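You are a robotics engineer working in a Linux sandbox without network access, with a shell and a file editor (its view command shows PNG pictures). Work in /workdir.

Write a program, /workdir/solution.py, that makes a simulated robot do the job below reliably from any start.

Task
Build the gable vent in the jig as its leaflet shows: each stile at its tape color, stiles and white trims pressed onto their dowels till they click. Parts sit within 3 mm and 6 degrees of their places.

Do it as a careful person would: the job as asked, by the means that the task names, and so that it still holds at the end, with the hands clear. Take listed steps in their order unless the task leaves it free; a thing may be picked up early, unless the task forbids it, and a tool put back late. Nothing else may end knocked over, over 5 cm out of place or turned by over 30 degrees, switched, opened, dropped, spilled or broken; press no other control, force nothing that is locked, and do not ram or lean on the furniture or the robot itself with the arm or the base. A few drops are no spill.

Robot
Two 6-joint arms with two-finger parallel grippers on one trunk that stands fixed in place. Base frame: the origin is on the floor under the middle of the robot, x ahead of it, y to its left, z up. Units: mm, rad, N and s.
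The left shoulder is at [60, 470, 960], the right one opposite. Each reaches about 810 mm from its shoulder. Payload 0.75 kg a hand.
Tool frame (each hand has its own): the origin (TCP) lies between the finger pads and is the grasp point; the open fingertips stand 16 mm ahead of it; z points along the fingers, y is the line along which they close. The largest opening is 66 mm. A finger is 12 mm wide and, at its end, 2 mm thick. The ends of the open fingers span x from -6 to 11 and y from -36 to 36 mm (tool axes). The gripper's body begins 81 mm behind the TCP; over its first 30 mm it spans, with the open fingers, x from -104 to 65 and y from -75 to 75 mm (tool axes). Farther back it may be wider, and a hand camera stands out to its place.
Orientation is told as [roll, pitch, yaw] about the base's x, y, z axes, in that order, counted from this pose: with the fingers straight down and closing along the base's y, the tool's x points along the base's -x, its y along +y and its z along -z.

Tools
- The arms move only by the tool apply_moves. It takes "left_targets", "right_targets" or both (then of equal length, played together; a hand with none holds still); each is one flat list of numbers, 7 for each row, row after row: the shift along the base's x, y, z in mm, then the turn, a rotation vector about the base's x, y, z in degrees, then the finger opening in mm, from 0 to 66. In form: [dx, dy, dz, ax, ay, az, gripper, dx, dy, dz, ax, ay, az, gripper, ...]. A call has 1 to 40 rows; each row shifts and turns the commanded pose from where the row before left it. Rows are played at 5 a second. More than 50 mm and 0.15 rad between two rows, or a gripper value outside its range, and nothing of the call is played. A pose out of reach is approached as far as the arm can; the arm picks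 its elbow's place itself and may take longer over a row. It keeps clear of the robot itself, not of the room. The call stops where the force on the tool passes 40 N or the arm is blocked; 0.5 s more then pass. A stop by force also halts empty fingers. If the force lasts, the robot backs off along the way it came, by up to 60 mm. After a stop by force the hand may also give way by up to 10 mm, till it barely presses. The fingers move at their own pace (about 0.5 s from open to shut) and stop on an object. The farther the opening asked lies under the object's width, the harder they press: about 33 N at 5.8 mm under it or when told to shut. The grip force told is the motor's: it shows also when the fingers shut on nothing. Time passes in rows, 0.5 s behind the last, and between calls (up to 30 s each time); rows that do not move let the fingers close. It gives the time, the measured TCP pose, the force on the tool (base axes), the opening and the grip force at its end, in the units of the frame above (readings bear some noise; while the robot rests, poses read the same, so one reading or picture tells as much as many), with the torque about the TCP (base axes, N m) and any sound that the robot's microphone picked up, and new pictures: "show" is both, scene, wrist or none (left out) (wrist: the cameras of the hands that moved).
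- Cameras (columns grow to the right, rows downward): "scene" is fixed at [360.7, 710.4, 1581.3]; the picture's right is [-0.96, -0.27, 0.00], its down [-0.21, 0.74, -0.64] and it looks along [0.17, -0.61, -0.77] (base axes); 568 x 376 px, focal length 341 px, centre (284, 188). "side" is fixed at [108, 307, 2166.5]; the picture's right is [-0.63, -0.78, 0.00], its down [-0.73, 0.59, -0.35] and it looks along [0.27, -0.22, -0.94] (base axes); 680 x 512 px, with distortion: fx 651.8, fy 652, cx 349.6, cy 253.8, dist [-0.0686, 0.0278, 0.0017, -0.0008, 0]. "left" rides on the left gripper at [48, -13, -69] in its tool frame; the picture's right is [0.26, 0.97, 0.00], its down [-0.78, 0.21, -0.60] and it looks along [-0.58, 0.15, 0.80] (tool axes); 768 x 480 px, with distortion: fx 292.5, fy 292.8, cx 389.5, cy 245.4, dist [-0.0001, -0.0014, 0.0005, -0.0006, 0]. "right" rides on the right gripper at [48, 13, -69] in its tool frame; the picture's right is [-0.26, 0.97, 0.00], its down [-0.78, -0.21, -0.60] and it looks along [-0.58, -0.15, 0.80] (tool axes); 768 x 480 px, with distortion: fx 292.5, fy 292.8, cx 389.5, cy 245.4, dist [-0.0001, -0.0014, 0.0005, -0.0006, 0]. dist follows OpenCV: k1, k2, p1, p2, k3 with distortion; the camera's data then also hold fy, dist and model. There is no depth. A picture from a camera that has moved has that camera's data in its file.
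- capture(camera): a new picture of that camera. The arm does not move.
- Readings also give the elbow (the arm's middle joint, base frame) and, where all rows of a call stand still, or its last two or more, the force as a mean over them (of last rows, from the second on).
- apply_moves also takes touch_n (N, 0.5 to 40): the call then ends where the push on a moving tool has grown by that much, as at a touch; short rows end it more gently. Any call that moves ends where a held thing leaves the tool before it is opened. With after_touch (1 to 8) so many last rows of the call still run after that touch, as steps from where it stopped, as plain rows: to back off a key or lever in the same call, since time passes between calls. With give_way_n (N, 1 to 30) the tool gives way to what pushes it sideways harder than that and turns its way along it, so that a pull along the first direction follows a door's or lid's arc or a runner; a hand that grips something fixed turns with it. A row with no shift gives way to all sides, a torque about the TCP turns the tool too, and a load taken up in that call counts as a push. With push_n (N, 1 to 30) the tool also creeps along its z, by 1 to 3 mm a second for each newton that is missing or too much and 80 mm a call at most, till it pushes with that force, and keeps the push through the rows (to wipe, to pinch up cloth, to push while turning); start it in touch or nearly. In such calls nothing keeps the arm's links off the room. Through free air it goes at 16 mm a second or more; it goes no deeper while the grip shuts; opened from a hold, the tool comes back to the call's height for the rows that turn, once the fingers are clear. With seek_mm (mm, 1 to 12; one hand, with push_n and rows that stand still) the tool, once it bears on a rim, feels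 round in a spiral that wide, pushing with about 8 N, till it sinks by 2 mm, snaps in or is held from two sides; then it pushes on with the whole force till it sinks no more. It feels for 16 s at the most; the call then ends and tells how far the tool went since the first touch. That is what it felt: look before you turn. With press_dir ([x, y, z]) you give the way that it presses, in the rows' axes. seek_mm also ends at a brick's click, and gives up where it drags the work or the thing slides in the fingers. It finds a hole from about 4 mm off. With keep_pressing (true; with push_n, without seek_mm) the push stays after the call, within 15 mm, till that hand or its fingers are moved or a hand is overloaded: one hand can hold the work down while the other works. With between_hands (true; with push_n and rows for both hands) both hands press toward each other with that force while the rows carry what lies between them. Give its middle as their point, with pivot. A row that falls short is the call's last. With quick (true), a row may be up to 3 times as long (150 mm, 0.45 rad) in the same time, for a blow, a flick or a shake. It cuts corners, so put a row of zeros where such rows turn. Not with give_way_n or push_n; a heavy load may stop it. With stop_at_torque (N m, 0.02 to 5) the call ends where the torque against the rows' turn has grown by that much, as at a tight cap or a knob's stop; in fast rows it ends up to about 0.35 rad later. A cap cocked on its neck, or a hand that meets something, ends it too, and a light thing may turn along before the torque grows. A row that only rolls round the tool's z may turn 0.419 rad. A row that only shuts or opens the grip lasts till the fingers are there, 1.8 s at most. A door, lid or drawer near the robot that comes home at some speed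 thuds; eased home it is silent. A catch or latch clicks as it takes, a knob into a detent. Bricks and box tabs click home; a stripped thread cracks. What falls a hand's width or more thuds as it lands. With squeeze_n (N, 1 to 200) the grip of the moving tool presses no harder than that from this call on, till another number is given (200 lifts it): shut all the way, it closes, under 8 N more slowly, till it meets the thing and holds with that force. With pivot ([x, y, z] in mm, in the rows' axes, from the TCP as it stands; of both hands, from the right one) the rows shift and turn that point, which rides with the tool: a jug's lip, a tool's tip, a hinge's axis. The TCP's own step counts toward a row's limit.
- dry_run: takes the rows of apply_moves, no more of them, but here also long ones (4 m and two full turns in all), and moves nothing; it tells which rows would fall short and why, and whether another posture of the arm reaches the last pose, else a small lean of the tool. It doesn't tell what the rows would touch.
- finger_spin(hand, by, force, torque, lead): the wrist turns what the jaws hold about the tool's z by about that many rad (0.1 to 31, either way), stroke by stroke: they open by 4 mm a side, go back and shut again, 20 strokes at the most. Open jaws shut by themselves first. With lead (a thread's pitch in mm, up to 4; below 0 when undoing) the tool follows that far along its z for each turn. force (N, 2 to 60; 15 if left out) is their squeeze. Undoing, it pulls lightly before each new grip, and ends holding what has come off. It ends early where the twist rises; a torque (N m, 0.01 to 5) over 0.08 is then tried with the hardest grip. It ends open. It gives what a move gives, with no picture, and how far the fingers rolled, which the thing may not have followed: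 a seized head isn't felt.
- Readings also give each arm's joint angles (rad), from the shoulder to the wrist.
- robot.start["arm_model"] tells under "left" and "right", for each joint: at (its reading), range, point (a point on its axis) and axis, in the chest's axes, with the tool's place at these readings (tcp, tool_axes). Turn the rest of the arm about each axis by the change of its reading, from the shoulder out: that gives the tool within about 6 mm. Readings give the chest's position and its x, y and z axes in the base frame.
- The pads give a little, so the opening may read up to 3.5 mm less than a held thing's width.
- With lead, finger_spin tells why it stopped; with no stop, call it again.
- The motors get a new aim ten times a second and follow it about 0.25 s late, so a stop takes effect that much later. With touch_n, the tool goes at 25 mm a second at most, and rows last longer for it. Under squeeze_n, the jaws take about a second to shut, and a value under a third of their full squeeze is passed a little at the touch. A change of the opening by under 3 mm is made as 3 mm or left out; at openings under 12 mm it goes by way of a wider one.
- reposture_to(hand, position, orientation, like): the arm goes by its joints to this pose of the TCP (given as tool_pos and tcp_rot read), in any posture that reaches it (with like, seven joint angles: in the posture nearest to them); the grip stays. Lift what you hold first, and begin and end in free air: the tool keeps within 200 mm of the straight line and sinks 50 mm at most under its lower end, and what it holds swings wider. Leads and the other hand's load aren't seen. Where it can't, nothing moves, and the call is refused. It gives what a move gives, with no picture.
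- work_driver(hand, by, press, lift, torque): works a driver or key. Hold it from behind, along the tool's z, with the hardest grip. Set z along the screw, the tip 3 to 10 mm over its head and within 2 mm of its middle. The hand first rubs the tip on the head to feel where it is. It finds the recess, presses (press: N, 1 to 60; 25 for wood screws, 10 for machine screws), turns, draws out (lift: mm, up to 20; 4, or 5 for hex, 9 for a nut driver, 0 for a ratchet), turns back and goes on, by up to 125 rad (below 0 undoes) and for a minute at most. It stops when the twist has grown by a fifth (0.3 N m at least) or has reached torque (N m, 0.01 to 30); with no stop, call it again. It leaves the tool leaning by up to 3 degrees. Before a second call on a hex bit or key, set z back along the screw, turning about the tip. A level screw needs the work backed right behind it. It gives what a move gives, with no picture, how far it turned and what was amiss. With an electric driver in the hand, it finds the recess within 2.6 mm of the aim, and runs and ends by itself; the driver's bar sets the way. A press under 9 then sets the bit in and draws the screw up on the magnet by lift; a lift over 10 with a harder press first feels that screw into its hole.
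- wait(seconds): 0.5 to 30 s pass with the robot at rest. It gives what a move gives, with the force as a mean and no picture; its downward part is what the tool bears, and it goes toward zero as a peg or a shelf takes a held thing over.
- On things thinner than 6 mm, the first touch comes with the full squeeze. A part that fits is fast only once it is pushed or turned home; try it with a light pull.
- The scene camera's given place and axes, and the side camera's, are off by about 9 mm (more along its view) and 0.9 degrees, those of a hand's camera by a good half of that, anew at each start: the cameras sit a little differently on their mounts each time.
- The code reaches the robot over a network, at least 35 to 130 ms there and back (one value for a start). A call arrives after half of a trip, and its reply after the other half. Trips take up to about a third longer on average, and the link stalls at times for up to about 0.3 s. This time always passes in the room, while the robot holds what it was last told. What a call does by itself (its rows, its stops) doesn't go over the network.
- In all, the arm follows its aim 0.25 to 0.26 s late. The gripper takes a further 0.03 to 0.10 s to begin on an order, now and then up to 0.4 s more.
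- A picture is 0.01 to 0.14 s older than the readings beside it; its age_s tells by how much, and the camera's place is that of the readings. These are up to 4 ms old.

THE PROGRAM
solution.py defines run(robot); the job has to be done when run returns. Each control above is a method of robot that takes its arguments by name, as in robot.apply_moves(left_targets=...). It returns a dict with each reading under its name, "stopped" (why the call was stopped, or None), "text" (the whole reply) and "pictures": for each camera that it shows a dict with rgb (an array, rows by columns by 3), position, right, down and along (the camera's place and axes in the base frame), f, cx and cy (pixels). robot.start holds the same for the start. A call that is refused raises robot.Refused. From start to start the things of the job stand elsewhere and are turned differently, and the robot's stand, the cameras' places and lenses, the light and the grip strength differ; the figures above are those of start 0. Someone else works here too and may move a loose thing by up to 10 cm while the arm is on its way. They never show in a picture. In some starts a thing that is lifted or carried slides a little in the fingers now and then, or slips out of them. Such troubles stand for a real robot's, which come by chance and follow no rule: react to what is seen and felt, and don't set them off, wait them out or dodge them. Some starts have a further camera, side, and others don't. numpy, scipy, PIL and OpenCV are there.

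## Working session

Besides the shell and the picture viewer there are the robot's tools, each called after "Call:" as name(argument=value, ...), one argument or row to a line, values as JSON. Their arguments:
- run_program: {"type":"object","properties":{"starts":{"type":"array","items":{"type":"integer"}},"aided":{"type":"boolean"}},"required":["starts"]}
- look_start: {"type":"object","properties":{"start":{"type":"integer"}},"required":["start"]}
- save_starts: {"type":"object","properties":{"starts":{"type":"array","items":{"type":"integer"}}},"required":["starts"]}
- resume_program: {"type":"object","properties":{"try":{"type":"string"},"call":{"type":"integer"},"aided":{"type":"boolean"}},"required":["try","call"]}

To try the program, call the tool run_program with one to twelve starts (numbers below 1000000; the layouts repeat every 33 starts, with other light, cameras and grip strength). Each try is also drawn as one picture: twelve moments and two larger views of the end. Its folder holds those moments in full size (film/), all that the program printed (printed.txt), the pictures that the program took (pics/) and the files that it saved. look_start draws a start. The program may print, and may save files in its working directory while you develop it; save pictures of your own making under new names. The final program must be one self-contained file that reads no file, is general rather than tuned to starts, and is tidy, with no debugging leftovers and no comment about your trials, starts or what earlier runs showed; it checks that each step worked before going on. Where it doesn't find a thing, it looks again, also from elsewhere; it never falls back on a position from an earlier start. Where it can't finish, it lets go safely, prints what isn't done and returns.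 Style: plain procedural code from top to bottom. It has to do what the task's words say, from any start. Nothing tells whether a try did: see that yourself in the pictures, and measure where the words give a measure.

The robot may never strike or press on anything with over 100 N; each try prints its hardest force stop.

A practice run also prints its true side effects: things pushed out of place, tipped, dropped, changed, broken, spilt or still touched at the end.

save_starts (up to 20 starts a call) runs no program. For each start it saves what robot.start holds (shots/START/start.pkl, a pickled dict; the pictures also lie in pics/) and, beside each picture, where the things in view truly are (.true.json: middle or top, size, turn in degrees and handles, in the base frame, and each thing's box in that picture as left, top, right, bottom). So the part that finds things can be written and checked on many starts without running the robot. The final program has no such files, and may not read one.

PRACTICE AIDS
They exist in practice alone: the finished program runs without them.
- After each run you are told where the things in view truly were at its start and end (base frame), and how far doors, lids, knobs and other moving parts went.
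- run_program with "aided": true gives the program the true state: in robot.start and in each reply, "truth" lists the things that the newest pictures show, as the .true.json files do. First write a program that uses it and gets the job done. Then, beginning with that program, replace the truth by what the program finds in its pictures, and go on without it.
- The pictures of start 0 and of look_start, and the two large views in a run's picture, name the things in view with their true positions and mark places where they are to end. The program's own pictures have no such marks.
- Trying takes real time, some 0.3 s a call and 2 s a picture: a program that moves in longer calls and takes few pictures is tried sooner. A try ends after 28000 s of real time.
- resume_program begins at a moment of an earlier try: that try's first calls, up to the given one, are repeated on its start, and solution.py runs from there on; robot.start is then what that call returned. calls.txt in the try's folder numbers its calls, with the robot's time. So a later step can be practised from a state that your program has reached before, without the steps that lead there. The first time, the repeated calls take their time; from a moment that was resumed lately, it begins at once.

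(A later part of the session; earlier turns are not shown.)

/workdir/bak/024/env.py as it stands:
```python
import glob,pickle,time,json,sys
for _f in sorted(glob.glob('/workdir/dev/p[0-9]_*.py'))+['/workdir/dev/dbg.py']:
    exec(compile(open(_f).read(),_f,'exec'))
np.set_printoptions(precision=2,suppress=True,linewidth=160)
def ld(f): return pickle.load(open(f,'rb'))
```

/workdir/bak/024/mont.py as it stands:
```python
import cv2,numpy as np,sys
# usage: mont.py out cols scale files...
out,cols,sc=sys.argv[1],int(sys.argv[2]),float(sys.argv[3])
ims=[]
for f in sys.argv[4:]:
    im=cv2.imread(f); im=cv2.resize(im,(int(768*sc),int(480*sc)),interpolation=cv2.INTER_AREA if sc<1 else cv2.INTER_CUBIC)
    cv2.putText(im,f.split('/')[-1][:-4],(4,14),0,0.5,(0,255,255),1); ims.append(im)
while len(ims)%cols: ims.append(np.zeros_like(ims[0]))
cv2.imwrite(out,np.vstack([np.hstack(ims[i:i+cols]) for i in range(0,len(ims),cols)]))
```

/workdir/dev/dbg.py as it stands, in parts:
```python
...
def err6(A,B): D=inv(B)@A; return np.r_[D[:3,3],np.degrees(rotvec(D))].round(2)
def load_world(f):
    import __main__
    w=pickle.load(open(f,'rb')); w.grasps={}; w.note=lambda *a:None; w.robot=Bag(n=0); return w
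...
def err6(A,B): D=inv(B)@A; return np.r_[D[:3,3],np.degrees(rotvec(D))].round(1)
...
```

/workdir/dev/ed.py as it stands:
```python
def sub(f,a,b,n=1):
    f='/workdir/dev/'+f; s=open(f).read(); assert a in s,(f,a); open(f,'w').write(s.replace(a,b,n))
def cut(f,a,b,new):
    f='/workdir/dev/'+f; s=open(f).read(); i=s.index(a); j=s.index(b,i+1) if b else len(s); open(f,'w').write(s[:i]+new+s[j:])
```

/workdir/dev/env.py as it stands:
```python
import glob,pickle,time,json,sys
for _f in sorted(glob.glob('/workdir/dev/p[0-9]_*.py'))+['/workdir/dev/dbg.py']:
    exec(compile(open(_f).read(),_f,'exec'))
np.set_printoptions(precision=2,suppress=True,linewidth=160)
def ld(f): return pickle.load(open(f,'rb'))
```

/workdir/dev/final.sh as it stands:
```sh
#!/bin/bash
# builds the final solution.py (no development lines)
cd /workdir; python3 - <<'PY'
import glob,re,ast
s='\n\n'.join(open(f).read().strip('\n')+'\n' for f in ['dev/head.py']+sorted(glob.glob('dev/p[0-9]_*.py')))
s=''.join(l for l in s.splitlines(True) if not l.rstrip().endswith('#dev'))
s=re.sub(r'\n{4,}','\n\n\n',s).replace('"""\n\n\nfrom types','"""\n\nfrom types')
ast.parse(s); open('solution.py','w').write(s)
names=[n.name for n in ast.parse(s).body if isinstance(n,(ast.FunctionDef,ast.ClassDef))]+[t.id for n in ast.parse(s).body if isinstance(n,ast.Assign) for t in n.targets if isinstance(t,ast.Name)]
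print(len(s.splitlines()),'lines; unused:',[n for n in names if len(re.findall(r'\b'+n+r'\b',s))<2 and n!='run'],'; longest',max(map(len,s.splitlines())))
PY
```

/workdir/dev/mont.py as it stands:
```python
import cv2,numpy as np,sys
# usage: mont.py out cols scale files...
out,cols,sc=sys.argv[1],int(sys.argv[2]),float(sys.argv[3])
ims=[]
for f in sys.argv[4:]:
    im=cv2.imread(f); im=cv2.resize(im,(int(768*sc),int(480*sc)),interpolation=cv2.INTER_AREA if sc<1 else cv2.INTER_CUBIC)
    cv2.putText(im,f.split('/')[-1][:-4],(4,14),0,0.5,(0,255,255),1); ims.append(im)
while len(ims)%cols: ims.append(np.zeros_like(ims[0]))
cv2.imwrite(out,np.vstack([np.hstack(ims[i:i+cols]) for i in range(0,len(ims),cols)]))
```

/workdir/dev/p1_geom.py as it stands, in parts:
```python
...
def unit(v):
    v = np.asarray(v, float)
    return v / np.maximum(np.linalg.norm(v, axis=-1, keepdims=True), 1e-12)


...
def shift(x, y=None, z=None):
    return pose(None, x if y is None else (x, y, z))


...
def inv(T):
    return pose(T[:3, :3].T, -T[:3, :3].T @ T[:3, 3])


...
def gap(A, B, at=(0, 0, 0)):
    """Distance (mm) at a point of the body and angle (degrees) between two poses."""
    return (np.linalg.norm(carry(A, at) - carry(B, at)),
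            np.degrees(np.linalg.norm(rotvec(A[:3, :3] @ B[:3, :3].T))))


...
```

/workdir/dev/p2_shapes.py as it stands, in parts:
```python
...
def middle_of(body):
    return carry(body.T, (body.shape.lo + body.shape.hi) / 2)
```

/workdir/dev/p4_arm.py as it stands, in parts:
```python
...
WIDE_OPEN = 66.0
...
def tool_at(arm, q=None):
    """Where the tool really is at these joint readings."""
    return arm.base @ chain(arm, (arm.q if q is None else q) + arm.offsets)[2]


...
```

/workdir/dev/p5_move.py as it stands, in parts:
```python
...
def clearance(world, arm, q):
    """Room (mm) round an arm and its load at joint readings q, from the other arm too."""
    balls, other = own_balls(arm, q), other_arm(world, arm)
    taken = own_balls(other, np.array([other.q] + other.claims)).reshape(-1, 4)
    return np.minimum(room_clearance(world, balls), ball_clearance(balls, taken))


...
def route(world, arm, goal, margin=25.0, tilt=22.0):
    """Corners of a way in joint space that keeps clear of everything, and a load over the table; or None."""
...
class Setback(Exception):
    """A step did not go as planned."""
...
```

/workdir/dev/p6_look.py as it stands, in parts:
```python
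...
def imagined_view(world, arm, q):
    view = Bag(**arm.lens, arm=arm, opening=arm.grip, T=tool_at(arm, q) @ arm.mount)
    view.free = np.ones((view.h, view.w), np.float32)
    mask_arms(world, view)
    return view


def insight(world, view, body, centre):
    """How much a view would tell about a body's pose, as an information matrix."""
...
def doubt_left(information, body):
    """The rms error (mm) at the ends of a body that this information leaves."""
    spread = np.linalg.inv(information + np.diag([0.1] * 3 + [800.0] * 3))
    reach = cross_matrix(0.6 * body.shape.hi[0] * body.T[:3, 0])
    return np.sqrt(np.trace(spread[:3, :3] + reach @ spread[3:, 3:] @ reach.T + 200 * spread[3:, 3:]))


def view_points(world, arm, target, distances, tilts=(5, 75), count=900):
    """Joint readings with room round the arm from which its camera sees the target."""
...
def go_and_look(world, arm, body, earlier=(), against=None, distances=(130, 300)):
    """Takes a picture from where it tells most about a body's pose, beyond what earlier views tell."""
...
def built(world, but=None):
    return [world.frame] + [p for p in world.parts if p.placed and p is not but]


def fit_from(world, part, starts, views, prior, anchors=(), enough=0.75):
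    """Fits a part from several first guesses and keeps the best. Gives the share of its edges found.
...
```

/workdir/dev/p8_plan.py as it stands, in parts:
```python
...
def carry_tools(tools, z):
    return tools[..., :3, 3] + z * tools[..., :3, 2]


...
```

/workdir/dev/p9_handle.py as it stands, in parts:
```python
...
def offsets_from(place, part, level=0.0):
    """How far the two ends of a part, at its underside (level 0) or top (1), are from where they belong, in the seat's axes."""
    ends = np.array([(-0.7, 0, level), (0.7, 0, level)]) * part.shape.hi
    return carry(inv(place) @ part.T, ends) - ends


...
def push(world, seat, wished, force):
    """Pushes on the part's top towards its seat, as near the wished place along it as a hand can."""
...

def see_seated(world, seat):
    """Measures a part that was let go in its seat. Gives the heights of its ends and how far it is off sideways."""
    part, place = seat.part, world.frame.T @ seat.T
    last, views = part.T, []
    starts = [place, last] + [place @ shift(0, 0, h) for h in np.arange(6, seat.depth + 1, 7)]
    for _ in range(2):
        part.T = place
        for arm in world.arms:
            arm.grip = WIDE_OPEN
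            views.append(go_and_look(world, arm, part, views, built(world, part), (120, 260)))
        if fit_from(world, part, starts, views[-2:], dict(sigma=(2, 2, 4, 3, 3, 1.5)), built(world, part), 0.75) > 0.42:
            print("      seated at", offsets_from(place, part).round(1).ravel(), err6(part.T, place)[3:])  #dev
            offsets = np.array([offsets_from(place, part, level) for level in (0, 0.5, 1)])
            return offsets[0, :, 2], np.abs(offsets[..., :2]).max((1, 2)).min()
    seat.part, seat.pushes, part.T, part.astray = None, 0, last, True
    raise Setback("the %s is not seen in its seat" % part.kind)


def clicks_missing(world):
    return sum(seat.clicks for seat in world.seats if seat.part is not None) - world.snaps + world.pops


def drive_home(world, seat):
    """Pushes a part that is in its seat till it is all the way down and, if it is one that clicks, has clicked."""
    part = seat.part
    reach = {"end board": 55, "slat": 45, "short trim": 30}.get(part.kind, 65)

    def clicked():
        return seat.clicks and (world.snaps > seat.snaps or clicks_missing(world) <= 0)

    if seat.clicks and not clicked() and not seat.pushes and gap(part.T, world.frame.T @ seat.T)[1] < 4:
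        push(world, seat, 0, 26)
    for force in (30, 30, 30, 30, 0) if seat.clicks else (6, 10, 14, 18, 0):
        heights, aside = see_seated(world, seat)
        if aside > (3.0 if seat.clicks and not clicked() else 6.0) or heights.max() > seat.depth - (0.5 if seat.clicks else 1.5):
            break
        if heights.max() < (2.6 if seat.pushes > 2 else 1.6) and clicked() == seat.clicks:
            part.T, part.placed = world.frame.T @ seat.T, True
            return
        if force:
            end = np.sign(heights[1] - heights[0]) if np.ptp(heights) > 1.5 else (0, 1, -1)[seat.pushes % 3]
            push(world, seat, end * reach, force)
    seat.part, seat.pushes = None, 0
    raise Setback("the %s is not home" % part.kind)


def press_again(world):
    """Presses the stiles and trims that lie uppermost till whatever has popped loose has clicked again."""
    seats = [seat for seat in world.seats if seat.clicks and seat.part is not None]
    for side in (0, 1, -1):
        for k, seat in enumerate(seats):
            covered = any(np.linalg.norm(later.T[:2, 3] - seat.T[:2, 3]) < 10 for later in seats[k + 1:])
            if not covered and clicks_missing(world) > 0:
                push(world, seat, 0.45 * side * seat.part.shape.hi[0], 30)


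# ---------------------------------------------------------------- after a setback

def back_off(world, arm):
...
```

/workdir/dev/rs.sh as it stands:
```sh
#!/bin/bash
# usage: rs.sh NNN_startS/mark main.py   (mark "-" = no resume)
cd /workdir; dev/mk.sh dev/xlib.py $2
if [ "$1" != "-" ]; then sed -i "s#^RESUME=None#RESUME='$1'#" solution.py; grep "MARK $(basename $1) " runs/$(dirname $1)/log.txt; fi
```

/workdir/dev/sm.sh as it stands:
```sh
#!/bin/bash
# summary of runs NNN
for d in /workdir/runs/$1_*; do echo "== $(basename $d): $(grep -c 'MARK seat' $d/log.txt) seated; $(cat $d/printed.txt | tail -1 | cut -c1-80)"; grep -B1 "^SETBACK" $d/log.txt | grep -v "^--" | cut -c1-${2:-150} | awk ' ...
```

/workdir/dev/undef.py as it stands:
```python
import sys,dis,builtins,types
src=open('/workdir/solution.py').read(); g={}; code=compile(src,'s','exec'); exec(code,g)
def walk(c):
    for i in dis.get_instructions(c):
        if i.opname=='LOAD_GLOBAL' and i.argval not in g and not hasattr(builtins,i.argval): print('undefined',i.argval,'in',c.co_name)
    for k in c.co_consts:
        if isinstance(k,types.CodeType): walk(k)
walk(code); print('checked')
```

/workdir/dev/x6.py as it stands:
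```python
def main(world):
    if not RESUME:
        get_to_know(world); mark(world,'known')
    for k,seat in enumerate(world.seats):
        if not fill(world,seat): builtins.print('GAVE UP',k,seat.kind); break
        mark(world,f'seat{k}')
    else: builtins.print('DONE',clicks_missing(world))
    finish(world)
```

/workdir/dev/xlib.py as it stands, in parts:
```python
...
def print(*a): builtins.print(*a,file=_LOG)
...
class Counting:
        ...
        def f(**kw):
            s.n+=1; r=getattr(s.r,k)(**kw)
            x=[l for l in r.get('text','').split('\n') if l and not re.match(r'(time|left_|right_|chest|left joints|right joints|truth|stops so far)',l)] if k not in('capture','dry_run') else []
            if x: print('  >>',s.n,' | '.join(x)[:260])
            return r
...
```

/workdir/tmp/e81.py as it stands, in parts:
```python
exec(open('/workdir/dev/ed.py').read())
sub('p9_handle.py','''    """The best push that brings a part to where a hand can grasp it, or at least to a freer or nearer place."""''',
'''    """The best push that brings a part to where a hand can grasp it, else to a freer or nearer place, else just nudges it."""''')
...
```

```bash
cd /workdir && python3 - <<'E'
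exec(open('dev/ed.py').read())
cut('p9_handle.py','def see_seated(world, seat):','def press_again','''def clicks_missing(world):
    return sum(seat.clicks for seat in world.seats if seat.part is not None) - world.snaps + world.pops


def has_clicked(world, seat):
    return seat.clicks and (world.snaps > seat.snaps or clicks_missing(world) <= 0)


def see_seated(world, seat):
    """Measures a part that was let go in its seat, and gives the heights of its ends.

    One that is not seen, or seems to be out although it has clicked, is looked at again from other sides."""
    part, place, clicked = seat.part, world.frame.T @ seat.T, has_clicked(world, seat)
    last, views = part.T, []
    starts = [place, last] + [place @ shift(0, 0, h) for h in np.arange(6, seat.depth + 1, 7)]
    for _ in range(2):
        part.T = place
        for arm in world.arms:
            arm.grip = WIDE_OPEN
            views.append(go_and_look(world, arm, part, views, built(world, part), (120, 260)))
        seen = fit_from(world, part, starts, views[-2:], dict(sigma=(2, 2, 4, 3, 3, 1.5)), built(world, part), 0.75) > 0.42
        print("      seated at", offsets_from(place, part).round(1).ravel(), err6(part.T, place)[3:], seen)  #dev
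        offsets = np.array([offsets_from(place, part, level) for level in (0, 0.5, 1)])
        heights, aside = offsets[0, :, 2], np.abs(offsets[..., :2]).max((1, 2)).min()
        if seen and aside < (3.0 if seat.clicks and not clicked else 6.0) and heights.max() < seat.depth - (0.5 if seat.clicks else 1.5):
            return heights
        if seen and not clicked:
            break
    seat.part, seat.pushes = None, 0
    if not seen:
        part.T, part.astray = last, True
    raise Setback("the %s is not in its seat" % part.kind)


def drive_home(world, seat):
    """Pushes a part that is in its seat till it is all the way down and, if it is one that clicks, has clicked."""
    part = seat.part
    reach = {"end board": 55, "slat": 45, "short trim": 30}.get(part.kind, 65)
    if seat.clicks and not has_clicked(world, seat) and not seat.pushes and gap(part.T, world.frame.T @ seat.T)[1] < 4:
        push(world, seat, 0, 26)
    for force in (30, 30, 30, 30, 0) if seat.clicks else (6, 10, 14, 18, 0):
        heights = see_seated(world, seat)
        if heights.max() < (2.6 if seat.pushes > 2 else 1.6) and has_clicked(world, seat) == seat.clicks:
            part.T, part.placed = world.frame.T @ seat.T, True
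            return
        if force:
            end = np.sign(heights[1] - heights[0]) if np.ptp(heights) > 1.5 else (0, 1, -1)[seat.pushes % 3]
            push(world, seat, end * reach, force)
    seat.part, seat.pushes = None, 0
    raise Setback("the %s is not home" % part.kind)


''')
E
dev/final.sh; python3 dev/undef.py; dev/rs.sh - dev/x6.py
# how many pushes did clicks need so far, and at which level were they heard
for d in runs/03[246]_*; do awk '/push at/{n++} /heard: snap/{s++} /heard:.*pop/{p++} END{printf "%d/%d/%d ",n,s,p}' $d/log.txt; done; echo; grep -h -A1 "heard: snap" runs/03[246]_*/log.txt | grep press | awk '{print $3}' | sort | uniq -c
```

```text
2634 lines; unused: [] ; longest 148
checked
6/6/0 7/6/0 6/6/0 6/6/0 8/6/0 6/6/0 6/6/0 7/6/0 6/6/0 6/6/0 6/6/0 6/6/0 7/6/0 6/6/0 6/6/0 9/6/0 5/6/0 7/6/0 6/6/0 6/6/0 6/6/0 
    101 26
     21 30
      1 4
```

Call:
run_program(
  starts=[307,308,309,310,311,312,313],
  aided=true,
)

```text
start 307: the program ran to its end; ended at 1547 s after 869 calls; force stops 0; side effects: none; picture: runs/037_start307/film.png
truly, at the start (base frame, mm): end board middle [583.0, -238.0, 773.0], turned -98.0 degrees; end board middle [617.0, -242.0, 773.0], turned -98.0 degrees; cedar slat middle [415.0, -213.0, 770.0], turned -98.0 degrees; cedar slat middle [448.0, -218.0, 770.0], turned -98.0 degrees; cedar slat middle [482.0, -223.0, 770.0], turned -98.0 degrees; cedar slat middle [516.0, -228.0, 770.0], turned -98.0 degrees; cedar slat middle [549.0, -233.0, 770.0], turned -98.0 degrees; blue taped stile middle [508.0, 273.0, 767.0], turned -7.0 degrees; green taped stile middle [679.0, 350.0, 767.0], turned -180.0 degrees; long trim middle [537.0, 420.0, 749.0], turned -1.0 degrees;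 long trim middle [451.0, 531.0, 749.0], turned 167.0 degrees; short trim middle [399.0, -388.0, 749.0], turned 95.0 degrees; short trim middle [499.0, -431.0, 749.0], turned -116.0 degrees; screen frame middle [480.0, 80.0, 753.0], turned -90.0 degrees; slat rack middle [516.0, -228.0, 750.0], turned -98.0 degrees; gable vent leaflet middle [775.0, 81.0, 873.0], turned -89.0 degrees
truly, at the end (base frame, mm): end board middle [480.0, -38.0, 779.0], turned 180.0 degrees; end board middle [481.0, 199.0, 779.0], turned 0.0 degrees; cedar slat middle [482.0, -1.0, 772.0], turned 180.0 degrees; cedar slat middle [481.0, 39.0, 772.0], turned 180.0 degrees; cedar slat middle [482.0, 79.0, 772.0], turned 180.0 degrees; cedar slat middle [482.0, 119.0, 772.0], turned 180.0 degrees; cedar slat middle [481.0, 159.0, 772.0], turned 180.0 degrees; blue taped stile middle [402.0, 81.0, 779.0], turned -90.0 degrees; green taped stile middle [560.0, 81.0, 779.0], turned -90.0 degrees; long trim middle [399.0, 81.0, 805.0], turned 90.0 degrees; long trim middle [563.0, 81.0, 805.0], turned -90.0 degrees; short trim middle [480.0, -38.0, 805.0], turned 0.0 degrees; short trim middle [481.0, 199.0, 805.0], turned 180.0 degrees; slat rack middle [516.0, -228.0, 750.0], turned -98.0 degrees
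DONE 0

start 308: the program ran to its end; ended at 1353 s after 724 calls; force stops 0; side effects: none; picture: runs/037_start308/film.png
truly, at the start (base frame, mm): end board middle [487.0, -243.0, 773.0], turned -86.0 degrees; end board middle [521.0, -241.0, 773.0], turned -86.0 degrees; cedar slat middle [318.0, -256.0, 770.0], turned -86.0 degrees; cedar slat middle [352.0, -254.0, 770.0], turned -86.0 degrees; cedar slat middle [386.0, -251.0, 770.0], turned -86.0 degrees; cedar slat middle [420.0, -248.0, 770.0], turned -86.0 degrees; cedar slat middle [453.0, -246.0, 770.0], turned -86.0 degrees; blue taped stile middle [412.0, 221.0, 767.0], turned 3.0 degrees; green taped stile middle [491.0, 282.0, 767.0], turned 1.0 degrees; long trim middle [427.0, 360.0, 749.0], turned -7.0 degrees; long trim middle [405.0, 519.0, 749.0], turned 10.0 degrees; short trim middle [354.0, -452.0, 749.0], turned -51.0 degrees; short trim middle [641.0, -411.0, 749.0], turned -173.0 degrees; slat rack middle [420.0, -248.0, 750.0], turned -86.0 degrees; screen frame middle [430.0, 30.0, 753.0], turned -90.0 degrees; gable vent leaflet middle [738.0, 8.0, 873.0], turned -106.0 degrees
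truly, at the end (base frame, mm): end board middle [432.0, -88.0, 779.0], turned 0.0 degrees; end board middle [431.0, 149.0, 779.0], turned 0.0 degrees; cedar slat middle [432.0, -51.0, 772.0], turned 0.0 degrees; cedar slat middle [430.0, -11.0, 772.0], turned 0.0 degrees; cedar slat middle [431.0, 29.0, 772.0], turned 0.0 degrees; cedar slat middle [432.0, 69.0, 772.0], turned 0.0 degrees; cedar slat middle [431.0, 109.0, 772.0], turned 0.0 degrees; blue taped stile middle [352.0, 30.0, 779.0], turned -90.0 degrees; green taped stile middle [510.0, 31.0, 779.0], turned -90.0 degrees; long trim middle [349.0, 30.0, 805.0], turned 90.0 degrees; long trim middle [513.0, 31.0, 805.0], turned 90.0 degrees; short trim middle [432.0, -88.0, 805.0], turned -180.0 degrees; short trim middle [431.0, 149.0, 805.0], turned 0.0 degrees; slat rack middle [419.0, -249.0, 750.0], turned -86.0 degrees
DONE 0

start 309: the program ran to its end; ended at 2411 s after 1303 calls; force stops 0; side effects: gv slat0 on the floor; picture: runs/037_start309/film.png
truly, at the start (base frame, mm): end board middle [526.0, -206.0, 773.0], turned -84.0 degrees; end board middle [560.0, -202.0, 773.0], turned -84.0 degrees; cedar slat middle [357.0, -224.0, 770.0], turned -84.0 degrees; cedar slat middle [391.0, -221.0, 770.0], turned -84.0 degrees; cedar slat middle [425.0, -217.0, 770.0], turned -84.0 degrees; cedar slat middle [459.0, -213.0, 770.0], turned -84.0 degrees; cedar slat middle [492.0, -209.0, 770.0], turned -84.0 degrees; blue taped stile middle [440.0, 295.0, 767.0], turned 1.0 degrees; green taped stile middle [451.0, 360.0, 767.0], turned 0.0 degrees; long trim middle [477.0, 416.0, 749.0], turned -3.0 degrees; long trim middle [474.0, 562.0, 749.0], turned 171.0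 degrees; short trim middle [393.0, -406.0, 749.0], turned 79.0 degrees; short trim middle [527.0, -346.0, 749.0], turned -5.0 degrees; slat rack middle [459.0, -213.0, 750.0], turned -84.0 degrees; screen frame middle [480.0, 80.0, 753.0], turned -90.0 degrees
truly, at the end (base frame, mm): end board middle [479.0, -40.0, 779.0], turned 180.0 degrees; end board middle [479.0, 199.0, 779.0], turned 0.0 degrees; cedar slat middle [787.0, -661.0, 24.0], turned 171.0 degrees; cedar slat middle [480.0, -2.0, 772.0], turned 0.0 degrees; cedar slat middle [479.0, 38.0, 772.0], turned 180.0 degrees; cedar slat middle [479.0, 78.0, 772.0], turned 180.0 degrees; cedar slat middle [480.0, 118.0, 772.0], turned 180.0 degrees; blue taped stile middle [400.0, 79.0, 779.0], turned -90.0 degrees; green taped stile middle [558.0, 79.0, 779.0], turned -90.0 degrees; long trim middle [477.0, 416.0, 749.0], turned -3.0 degrees; long trim middle [474.0, 562.0, 749.0], turned 171.0 degrees; short trim middle [393.0, -406.0, 749.0], turned 79.0 degrees; short trim middle [527.0, -346.0, 749.0], turned -5.0 degrees; slat rack middle [454.0, -213.0, 750.0], turned -83.0 degrees
GAVE UP 8 slat

start 310: the program ran to its end; ended at 1509 s after 861 calls; force stops 0; side effects: none; picture: runs/037_start310/film.png
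truly, at the start (base frame, mm): end board middle [610.0, -274.0, 773.0], turned -110.0 degrees; end board middle [642.0, -286.0, 773.0], turned -110.0 degrees; cedar slat middle [450.0, -216.0, 770.0], turned -110.0 degrees; cedar slat middle [482.0, -227.0, 770.0], turned -110.0 degrees; cedar slat middle [514.0, -239.0, 770.0], turned -110.0 degrees; cedar slat middle [546.0, -251.0, 770.0], turned -110.0 degrees; cedar slat middle [578.0, -263.0, 770.0], turned -110.0 degrees; blue taped stile middle [541.0, 244.0, 767.0], turned -5.0 degrees; green taped stile middle [530.0, 294.0, 767.0], turned 0.0 degrees; long trim middle [581.0, 361.0, 749.0], turned -6.0 degrees; long trim middle [502.0, 508.0, 749.0], turned 12.0 degrees; short trim middle [461.0, -482.0, 749.0], turned -94.0 degrees; short trim middle [584.0, -464.0, 749.0], turned 12.0 degrees; slat rack middle [546.0, -251.0, 750.0], turned -110.0 degrees; screen frame middle [530.0, 30.0, 753.0], turned -90.0 degrees
truly, at the end (base frame, mm): end board middle [529.0, -89.0, 779.0], turned 180.0 degrees; end board middle [531.0, 150.0, 779.0], turned 0.0 degrees; cedar slat middle [531.0, -11.0, 772.0], turned 0.0 degrees; cedar slat middle [531.0, 29.0, 772.0], turned 0.0 degrees; cedar slat middle [530.0, 69.0, 772.0], turned 180.0 degrees; cedar slat middle [530.0, 109.0, 772.0], turned 180.0 degrees; cedar slat middle [531.0, -51.0, 772.0], turned 0.0 degrees; blue taped stile middle [451.0, 31.0, 779.0], turned -90.0 degrees; green taped stile middle [609.0, 30.0, 779.0], turned -90.0 degrees; long trim middle [612.0, 30.0, 805.0], turned -90.0 degrees; long trim middle [448.0, 31.0, 805.0], turned -90.0 degrees; short trim middle [529.0, -89.0, 805.0], turned 0.0 degrees; short trim middle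 [531.0, 150.0, 805.0], turned 180.0 degrees; slat rack middle [546.0, -251.0, 750.0], turned -110.0 degrees
DONE 0

start 311: the program ran to its end; ended at 1427 s after 753 calls; force stops 0; side effects: none; picture: runs/037_start311/film.png
truly, at the start (base frame, mm): end board middle [558.0, -368.0, 773.0], turned -83.0 degrees; end board middle [592.0, -364.0, 773.0], turned -83.0 degrees; cedar slat middle [389.0, -389.0, 770.0], turned -83.0 degrees; cedar slat middle [423.0, -385.0, 770.0], turned -83.0 degrees; cedar slat middle [457.0, -381.0, 770.0], turned -83.0 degrees; cedar slat middle [491.0, -377.0, 770.0], turned -83.0 degrees; cedar slat middle [524.0, -372.0, 770.0], turned -83.0 degrees; blue taped stile middle [433.0, 126.0, 767.0], turned 8.0 degrees; green taped stile middle [466.0, 202.0, 767.0], turned 4.0 degrees; long trim middle [470.0, 281.0, 749.0], turned 0.0 degrees; long trim middle [456.0, 410.0, 749.0], turned 146.0 degrees; short trim middle [436.0, -530.0, 749.0], turned 153.0 degrees; short trim middle [699.0, -389.0, 749.0], turned -142.0 degrees; slat rack middle [491.0, -377.0, 750.0], turned -83.0 degrees; screen frame middle [480.0, -70.0, 753.0], turned -90.0 degrees
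truly, at the end (base frame, mm): end board middle [480.0, -190.0, 779.0], turned 0.0 degrees; end board middle [481.0, 48.0, 779.0], turned 180.0 degrees; cedar slat middle [480.0, -152.0, 772.0], turned 180.0 degrees; cedar slat middle [481.0, -112.0, 772.0], turned 180.0 degrees; cedar slat middle [482.0, -32.0, 772.0], turned 180.0 degrees; cedar slat middle [481.0, -72.0, 772.0], turned 180.0 degrees; cedar slat middle [481.0, 8.0, 772.0], turned 180.0 degrees; blue taped stile middle [402.0, -70.0, 779.0], turned -90.0 degrees; green taped stile middle [560.0, -71.0, 779.0], turned -90.0 degrees; long trim middle [399.0, -70.0, 805.0], turned 90.0 degrees; long trim middle [563.0, -71.0, 805.0], turned -90.0 degrees; short trim middle [480.0, -190.0, 805.0], turned 0.0 degrees; short trim middle [481.0, 48.0, 805.0], turned 180.0 degrees; slat rack middle [483.0, -378.0, 750.0], turned -83.0 degrees
DONE 0

start 312: the program ran to its end; ended at 1439 s after 738 calls; force stops 0; side effects: none; picture: runs/037_start312/film.png
truly, at the start (base frame, mm): end board middle [509.0, -233.0, 773.0], turned -86.0 degrees; end board middle [543.0, -231.0, 773.0], turned -86.0 degrees; cedar slat middle [340.0, -244.0, 770.0], turned -86.0 degrees; cedar slat middle [374.0, -242.0, 770.0], turned -86.0 degrees; cedar slat middle [407.0, -240.0, 770.0], turned -86.0 degrees; cedar slat middle [441.0, -238.0, 770.0], turned -86.0 degrees; cedar slat middle [475.0, -235.0, 770.0], turned -86.0 degrees; blue taped stile middle [437.0, 235.0, 767.0], turned -3.0 degrees; green taped stile middle [388.0, 295.0, 767.0], turned 1.0 degrees; long trim middle [423.0, 388.0, 749.0], turned -7.0 degrees; long trim middle [513.0, 499.0, 749.0], turned -17.0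 degrees; short trim middle [418.0, -448.0, 749.0], turned 70.0 degrees; short trim middle [655.0, -392.0, 749.0], turned -100.0 degrees; screen frame middle [430.0, 30.0, 753.0], turned -90.0 degrees; slat rack middle [441.0, -238.0, 750.0], turned -86.0 degrees; gable vent leaflet middle [730.0, -76.0, 873.0], turned -103.0 degrees
truly, at the end (base frame, mm): end board middle [431.0, -89.0, 779.0], turned 0.0 degrees; end board middle [431.0, 148.0, 779.0], turned 0.0 degrees; cedar slat middle [430.0, -52.0, 772.0], turned 0.0 degrees; cedar slat middle [431.0, -12.0, 772.0], turned 0.0 degrees; cedar slat middle [430.0, 28.0, 772.0], turned 0.0 degrees; cedar slat middle [432.0, 68.0, 772.0], turned 0.0 degrees; cedar slat middle [430.0, 108.0, 772.0], turned 0.0 degrees; blue taped stile middle [352.0, 30.0, 779.0], turned -90.0 degrees; green taped stile middle [510.0, 30.0, 779.0], turned -90.0 degrees; long trim middle [513.0, 30.0, 805.0], turned 90.0 degrees; long trim middle [349.0, 30.0, 805.0], turned 90.0 degrees; short trim middle [431.0, -89.0, 805.0], turned -180.0 degrees; short trim middle [431.0, 148.0, 805.0], turned 0.0 degrees; slat rack middle [440.0, -238.0, 750.0], turned -87.0 degrees
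DONE 0

start 313: the program ran to its end; ended at 1418 s after 801 calls; force stops 0; side effects: none; picture: runs/037_start313/film.png
truly, at the start (base frame, mm): end board middle [553.0, -250.0, 773.0], turned -89.0 degrees; end board middle [587.0, -250.0, 773.0], turned -89.0 degrees; cedar slat middle [383.0, -254.0, 770.0], turned -89.0 degrees; cedar slat middle [417.0, -253.0, 770.0], turned -89.0 degrees; cedar slat middle [451.0, -252.0, 770.0], turned -89.0 degrees; cedar slat middle [485.0, -252.0, 770.0], turned -89.0 degrees; cedar slat middle [519.0, -251.0, 770.0], turned -89.0 degrees; blue taped stile middle [473.0, 229.0, 767.0], turned -170.0 degrees; green taped stile middle [507.0, 301.0, 767.0], turned -4.0 degrees; long trim middle [460.0, 389.0, 749.0], turned 6.0 degrees; long trim middle [511.0, 569.0, 749.0], turned -9.0 degrees; short trim middle [406.0, -440.0, 749.0], turned 105.0 degrees; short trim middle [601.0, -438.0, 749.0], turned -64.0 degrees; slat rack middle [485.0, -252.0, 750.0], turned -89.0 degrees; screen frame middle [480.0, 30.0, 753.0], turned -90.0 degrees
truly, at the end (base frame, mm): end board middle [480.0, -88.0, 779.0], turned 0.0 degrees; end board middle [481.0, 149.0, 779.0], turned 0.0 degrees; cedar slat middle [480.0, -51.0, 772.0], turned 0.0 degrees; cedar slat middle [480.0, -11.0, 772.0], turned 180.0 degrees; cedar slat middle [481.0, 29.0, 772.0], turned 180.0 degrees; cedar slat middle [481.0, 69.0, 772.0], turned 180.0 degrees; cedar slat middle [481.0, 109.0, 772.0], turned 180.0 degrees; blue taped stile middle [401.0, 31.0, 779.0], turned -90.0 degrees; green taped stile middle [559.0, 30.0, 779.0], turned -90.0 degrees; long trim middle [398.0, 31.0, 805.0], turned -90.0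 degrees; long trim middle [562.0, 30.0, 805.0], turned -90.0 degrees; short trim middle [480.0, -88.0, 805.0], turned 0.0 degrees; short trim middle [481.0, 149.0, 805.0], turned 180.0 degrees; slat rack middle [481.0, -253.0, 750.0], turned -89.0 degrees
DONE 0
```

```bash
cd /workdir; dev/sm.sh 037 | uniq | head -30; n=$(grep -n "^SETBACK" runs/037_start309/log.txt | head -1 | cut -d: -f1); sed -n "$((n-30)),$((n+4))p" runs/037_start309/log.txt | cut -c1-330
```

```text
== 037_start307: 13 seated; DONE 0
== 037_start308: 13 seated; DONE 0
== 037_start309: 8 seated; GAVE UP 8 slat
    slat: out of reach @ 268 124
    slat: the slat is not seen in the hand @ 280 128
    slat: the slat is not seen in the hand @ 287 132
    slat: the slat is not seen in the hand @ 294 136
    slat: no slat is found @ 567 222
    slat: no slat is found @ 622 246
    slat: no slat is found @ 677 273
    slat: no slat is found @ 732 300
    slat: no slat is found @ 787 327
    slat: the slat is no longer where it was @ 802 337
    slat: no slat is found @ 857 364
    slat: no slat is found @ 912 391
    slat: no slat is found @ 968 415
    slat: no slat is found @ 1023 440
    slat: no slat is found @ 1078 467
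    slat: no slat is found @ 1133 494
    slat: no slat is found @ 1188 521
    slat: no slat is found @ 1243 548
    slat: no slat is found @ 1298 575
== 037_start310: 13 seated; DONE 0
    long trim: the long trim is no longer where it was @ 559 199
    short trim: the short trim has slipped out of the right hand @ 693 240
    short trim: the short trim has slipped out of the right hand @ 721 251
== 037_start311: 13 seated; DONE 0
== 037_start312: 13 seated; DONE 0
== 037_start313: 13 seated; DONE 0
    long trim: the long trim has slipped out of the left hand @ 595 212
      slip guess [-1.   0.   2.9 -0.   0.8 -0. ]
   113 fit end board left 0.97 88 0.93 211 5.5
   114 fit end board right 0.9 123 0.93 211 5.5
      hold change [-0.3  0.1 -0.2  0.1  0.3 -0.2]
      seen at [ 1.6 -0.3 52.9  1.1 -0.4 63.4]
      felt [-1.1  1.2 24.6 -1.1  0.9 24.2] [ 0.4 -0.6  2.4]
      slip guess [-0.1  0.   0.5 -0.   1.8 -0. ]
   115 fit end board left 0.96 86 0.89 187 5.62
   116 fit end board right 0.83 101 0.89 187 5.62
      hold change [ 0.4 -0.5  0.1 -0.2 -0.5 -0.1]
      seen at [-0.7  0.7 24.2 -0.7  0.3 24.7]
      let go 27.8 [ 1.3  0.6 -1.3] [ 1.7 -1.6 -1.3]
   117 fit end board left 0.92 209 0.86 337 4.84
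   118 fit end board right 0.77 128 0.86 337 4.84
      seated at [-0.   0.4 -0.1 -0.   0.4 -0.1] [ 0.8 -0.   0. ] True
MARK seat3 253
  plan slat right w8x-40a-30 3.9 pick up 253
   119 rack [ 459.92 -211.73  740.13] -83.49 [0.95 0.94 0.85 0.94 0.82] 444.05
      resting slat [ 0.1  0.4 -2.2  1.1 -0.1  0.4] [0.93] True
   120 rack [ 458.53 -213.98  739.72] -83.34 [0.95 0.95 0.86 0.95 0.85] 845.76
      resting slat [ 2.3 -1.8 -0.4 -0.4 -0.1  0.1] [0.97 0.86] True
      closed right 6.7 of 8.0 squeeze 32.7
  plan slat right w8x-40a-30 3.9 pass 261
      slip guess [-2.4  0.   4.8 -0.  -1.1  0. ]
   121 fit slat left 0.43 60 0.46 72 6.24
   122 fit slat right 0.86 12 0.46 72 6.24
   123 fit slat left 0.48 54 0.52 65 1.75
   124 fit slat right 0.92 11 0.52 65 1.75
      hold change [-64.6 -11.2 -36.4 -13.3  75.8   0.5]
slat: out of reach
SETBACK 268 124 [([504.0, -96.0, 903.0], -99, [828.0, 979.0]), ([387.0, -222.0, 770.0], -83, [746.0, 795.0]), ([420.0, -218.0, 770.0], -83, [746.0, 795.0]), ([454.0, -213.0, 770.0], -83, [746.0, 795.0]), ([488.0, -209.0, 770.0], -83, [746.0, 795.0])]
  plan slat right w8x-51a40 5.1 pass 269
      slip guess [-43.3   0.3 -33.4  -5.8  45.1   8. ]
   125 fit slat left 0.08 17 0.23 62 2.0
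   126 fit slat right 0.88 45 0.23 62 2.0
```

View /workdir/runs/037_start309/film.png

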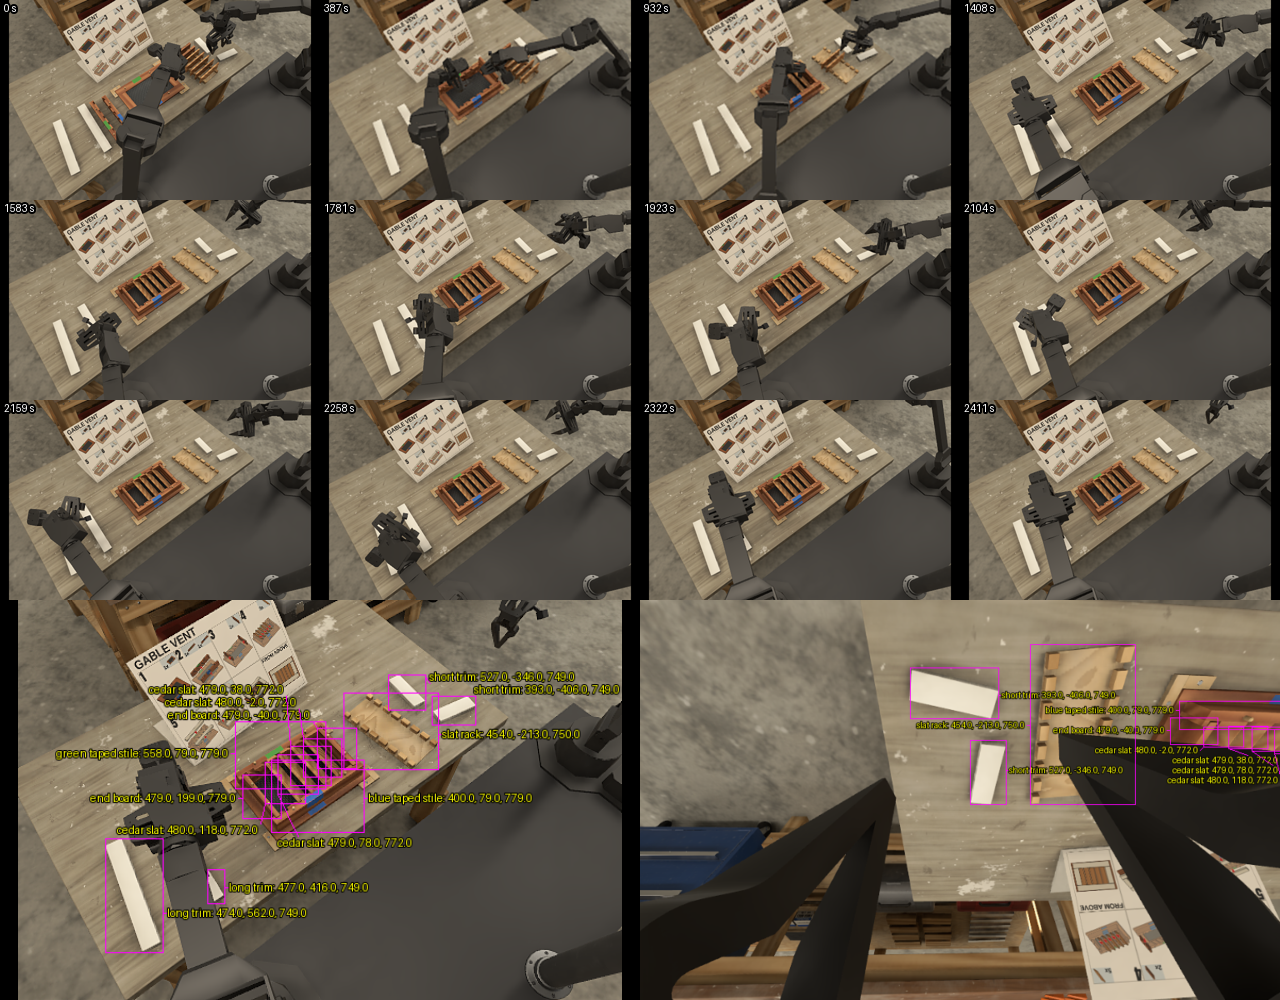

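```bash
cd /workdir && n=$(grep -n "^SETBACK" runs/037_start309/log.txt | head -1 | cut -d: -f1); sed -n "$((n+1)),$((n+40))p" runs/037_start309/log.txt | cut -c1-130; python3 dev/mont.py tmp/m.jpg 3 0.66 runs/037_start309/v12[1-6]_*.jpg runs/037_start309/v129_*.jpg runs/037_start309/v13[34]_*.jpg
```

```text
  plan slat right w8x-51a40 5.1 pass 269
      slip guess [-43.3   0.3 -33.4  -5.8  45.1   8. ]
   125 fit slat left 0.08 17 0.23 62 2.0
   126 fit slat right 0.88 45 0.23 62 2.0
   127 fit slat left 0.19 41 0.33 87 5.84
   128 fit slat right 0.92 46 0.33 87 5.84
slat: the slat is not seen in the hand
SETBACK 280 128 [([434.0, 91.0, 943.0], -133, [899.0, 988.0]), ([387.0, -222.0, 770.0], -83, [746.0, 795.0]), ([420.0, -218.0, 770
  plan slat right w8x-51a40 6.0 pass 281
      slip guess [-24.2   2.9 -33.8  -5.9  45.6   8.1]
   129 fit slat left 0.34 55 0.36 91 5.89
   130 fit slat right 0.4 36 0.36 91 5.89
   131 fit slat left 0.44 71 0.42 111 3.06
   132 fit slat right 0.39 40 0.42 111 3.06
slat: the slat is not seen in the hand
SETBACK 287 132 [([387.0, 61.0, 917.0], -121, [876.0, 958.0]), ([387.0, -222.0, 770.0], -83, [746.0, 795.0]), ([420.0, -218.0, 770
  plan slat right w8x-51a40 6.9 pass 288
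      slip guess [-58.2  -0.8 -37.9  -6.5  50.5   8.9]
   133 fit slat left 0.19 22 0.32 67 0.43
   134 fit slat right 0.48 45 0.32 67 0.43
   135 fit slat left 0.2 23 0.33 69 0.08
   136 fit slat right 0.48 46 0.33 69 0.08
slat: the slat is not seen in the hand
SETBACK 294 136 [([390.0, 70.0, 916.0], -127, [872.0, 960.0]), ([387.0, -222.0, 770.0], -83, [746.0, 795.0]), ([420.0, -218.0, 770
  >> 302 heard: thud
      let go 21.8 [ 0.   2.  -2.4] [ 0.3  0.5 -1.3]
   137 search slat [ 552.75 -563.84  743.38] -0.13 0.12 30 1.0 0.17
   138 search slat [ 587.22 -564.3   743.05] 176.85 0.12 24 1.0 0.27
   139 search slat [ 627.95 -544.48  744.07] 17.47 0.04 7 1.0 0.27
   140 search slat [ 529.39 -563.42  744.81] 176.97 0.12 30 1.0 0.14
   141 search slat [ 449.43 -559.15  742.9 ] -0.5 0.17 52 1.0 0.18
      guess 0.4 [ 394.7  -245.22  785.98] [-0.14  0.92 -0.36] [-0.98 -0.18 -0.1 ]
   142 search slat [ 371.54 -249.72  784.25] 98.12 0.29 42 1.0 0.31
      guess 0.39 [ 393.64 -236.09  787.36] [-0.14  0.94 -0.31] [ 0.95  0.04 -0.29]
   143 search slat [ 416.69 -235.17  780.03] 98.75 0.33 27 1.0 0.55
      guess 0.35 [ 395.41 -235.37  808.78] [0.   0.55 0.84] [ 0.95  0.25 -0.17]
   144 search slat [ 419.52 -228.95  806.7 ] 89.71 0.42 41 1.0 0.48
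      guess 0.35 [ 395.4  -239.01  793.13] [-0.12  0.99 -0.1 ] [ 0.99  0.11 -0.1 ]
   145 search slat [576.89  85.69 743.82] 89.87 0.0 0 1.0 0.0
   146 search slat [577.91  52.99 743.95] 89.99 0.0 0 1.0 0.5
```

View /workdir/tmp/m.jpg

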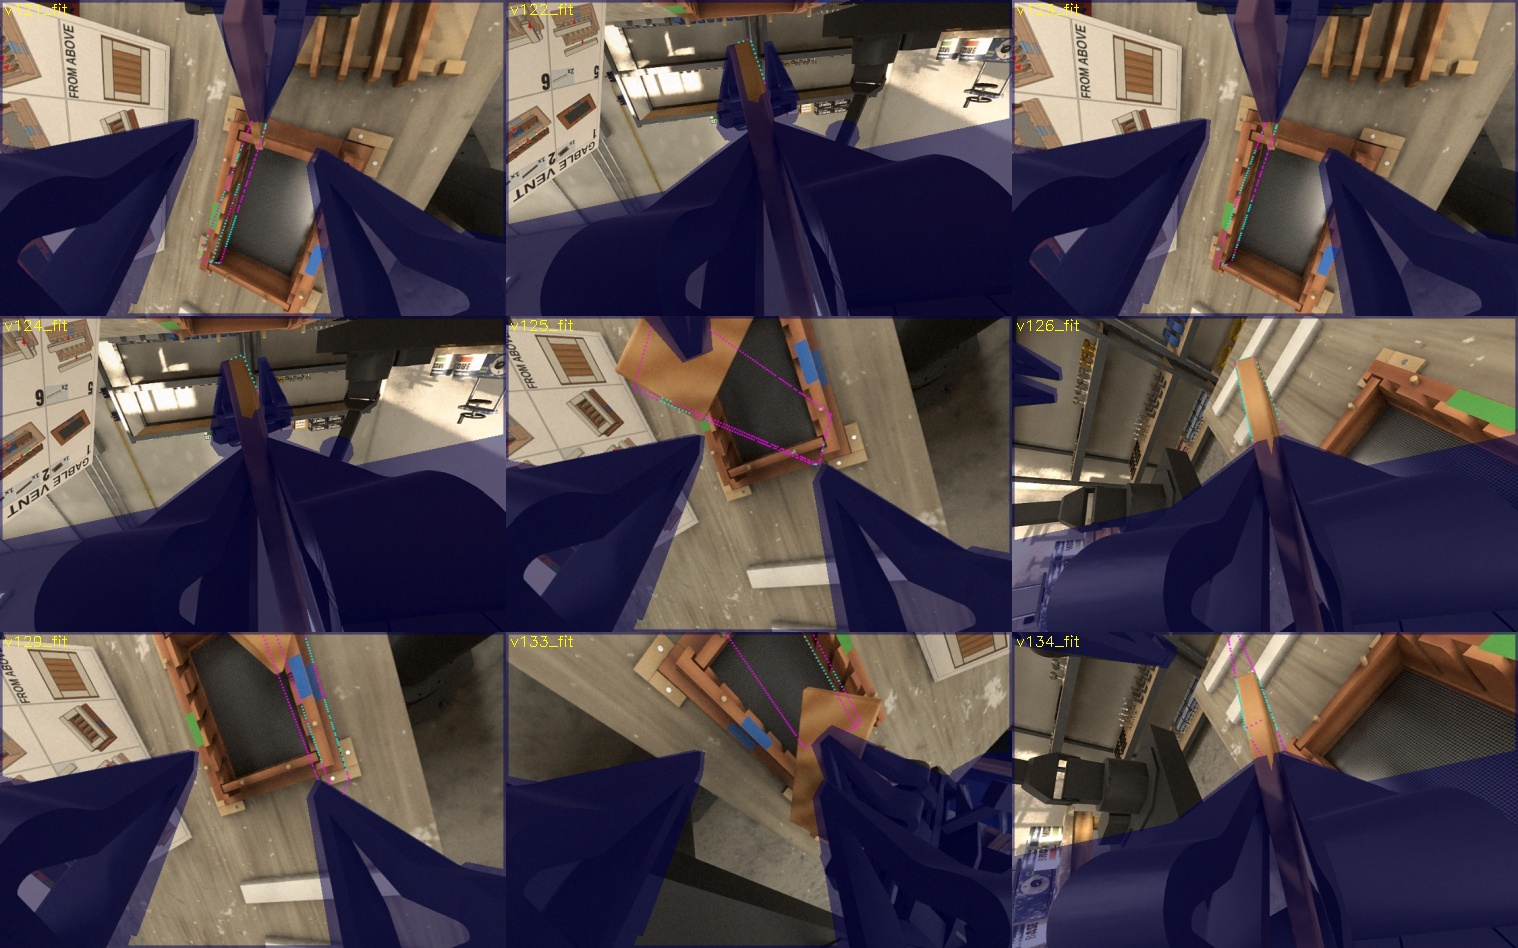

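```bash
cd /workdir && sed -n 259,270p runs/037_start309/calls.txt | tr '\n' ';'; cat > tmp/t85.py <<'E'
exec(open('/workdir/dev/env.py').read())
w=load_world('runs/037_start309/world.pkl'); f=ld('runs/037_start309/f121.pkl'); ql,qr=[v['q'] for v in f['views']]
k=[i for i,l in enumerate(w.log) if np.allclose(l[3],qr,atol=2e-3)][0]
for (side,start,goal,q,cmd,way,force,stopped) in w.log[k-3:k+4]:
    arm=w.arms[side=='right']
    print(side,'start',carry_tools(tool_at(arm,start),16).round(1),'end',carry_tools(tool_at(arm,q),16).round(1),'q',start.round(2),q.round(2))
print(ql,qr)
w=load_world('runs/037_start309/seat3.pkl'); L,R=w.arms
part=min([p for p in w.parts if p.kind=='slat'],key=lambda p:p.T[0,3])
L.q,R.q=ql,qr; R.held=part; R.opening=6.7; R.grip=0; part.T=f['starts'][0]; R.hold=inv(tool_at(R))@part.T; R.width=8
c=middle_of(part); print(c,'room',clearance(w,L,ql))
own=imagined_view(w,R,qr); known=insight(w,own,part,c)
for rep in range(3):
    Q=view_points(w,L,c,(140,260)); print(len(Q))
    o=[]
    for q in [ql]+list(Q[:40]):
        v=imagined_view(w,L,q); o.append((doubt_left(known+insight(w,v,part,c),part),abs(unit(v.T[:3,3]-c)@tool_at(R)[:3,1]),q))
    print(o[0][:2],[(round(a,2),round(b,2),route(w,L,q) is not None) for a,b,q in sorted(o,key=lambda x:x[0])[:8]])
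E
python3 tmp/t85.py | tr -s ' ' | sed 's/np.float64//g'
```

```text
259 534.4 s apply_moves;260 535.8 s apply_moves;261 538.4 s apply_moves;262 539.6 s apply_moves;263 548.2 s apply_moves;264 550.3 s apply_moves;265 551.3 s apply_moves;266 551.4 s capture;267 554.0 s apply_moves;268 554.1 s capture;269 555.0 s capture;270 556.0 s reposture_to;right start [ 352.6 -183.1 766.5] end [ 352.3 -183.1 808.8] q [0.54 0.45 2.1 0.96 0.58 1.23] [0.54 0.33 2.1 0.82 0.66 1.39]
right start [ 352.3 -183.1 808.8] end [ 352.1 -182.2 858.6] q [0.54 0.33 2.1 0.82 0.66 1.39] [0.54 0.22 2.06 0.7 0.77 1.55]
right start [ 352.1 -182.2 858.6] end [509.7 -73. 921.1] q [0.54 0.22 2.06 0.7 0.77 1.55] [ 0.37 0.87 1.3 1.59 1.35 -2.28]
right start [509.7 -73. 921.1] end [510.6 -72.8 871.1] q [ 0.37 0.87 1.3 1.59 1.35 -2.28] [ 0.37 0.98 1.27 1.62 1.36 -2.37]
left start [486. 201.2 836. ] end [482.1 -64.6 953.2] q [-0.59 0.65 1.29 0.08 1.28 -1.8 ] [-0.92 0.93 0.49 0.09 1.26 -2.41]
left start [482.4 -65. 953.6] end [ 454.8 -42.4 1008.5] q [-0.92 0.93 0.48 0.09 1.26 -2.41] [-0.94 0.72 0.68 0.1 1.28 -2.42]
left start [ 454.8 -42.4 1008.5] end [ 354.5 395. 1044.9] q [-0.94 0.72 0.68 0.1 1.28 -2.42] [-0.25 -0.26 1.85 -0. 1.49 -0. ]
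[-0.92 0.93 0.49 0.09 1.26 -2.41] [ 0.37 0.98 1.27 1.62 1.36 -2.37]
[507.74 -95.2 908.26] room 29.1765478742991
82
((0.6797480069946903), (0.15594997281593603)) [((0.55), (0.4), True), ((0.61), (0.69), True), ((0.68), (0.16), True), ((0.71), (0.54), True), ((0.74), (0.57), True), ((0.74), (0.74), True), ((0.8), (0.08), True), ((0.81), (0.62), True)]
94
((0.6797480069946903), (0.15594997281593603)) [((0.6), (0.38), True), ((0.63), (0.71), True), ((0.66), (0.43), True), ((0.68), (0.16), True), ((0.69), (0.49), True), ((0.71), (0.44), True), ((0.74), (0.82), True), ((0.78), (0.67), True)]
99
((0.6797480069946903), (0.15594997281593603)) [((0.56), (0.7), True), ((0.56), (0.49), True), ((0.68), (0.16), True), ((0.68), (0.78), True), ((0.77), (0.89), True), ((0.83), (0.32), True), ((0.84), (0.49), True), ((0.86), (0.58), True)]
```

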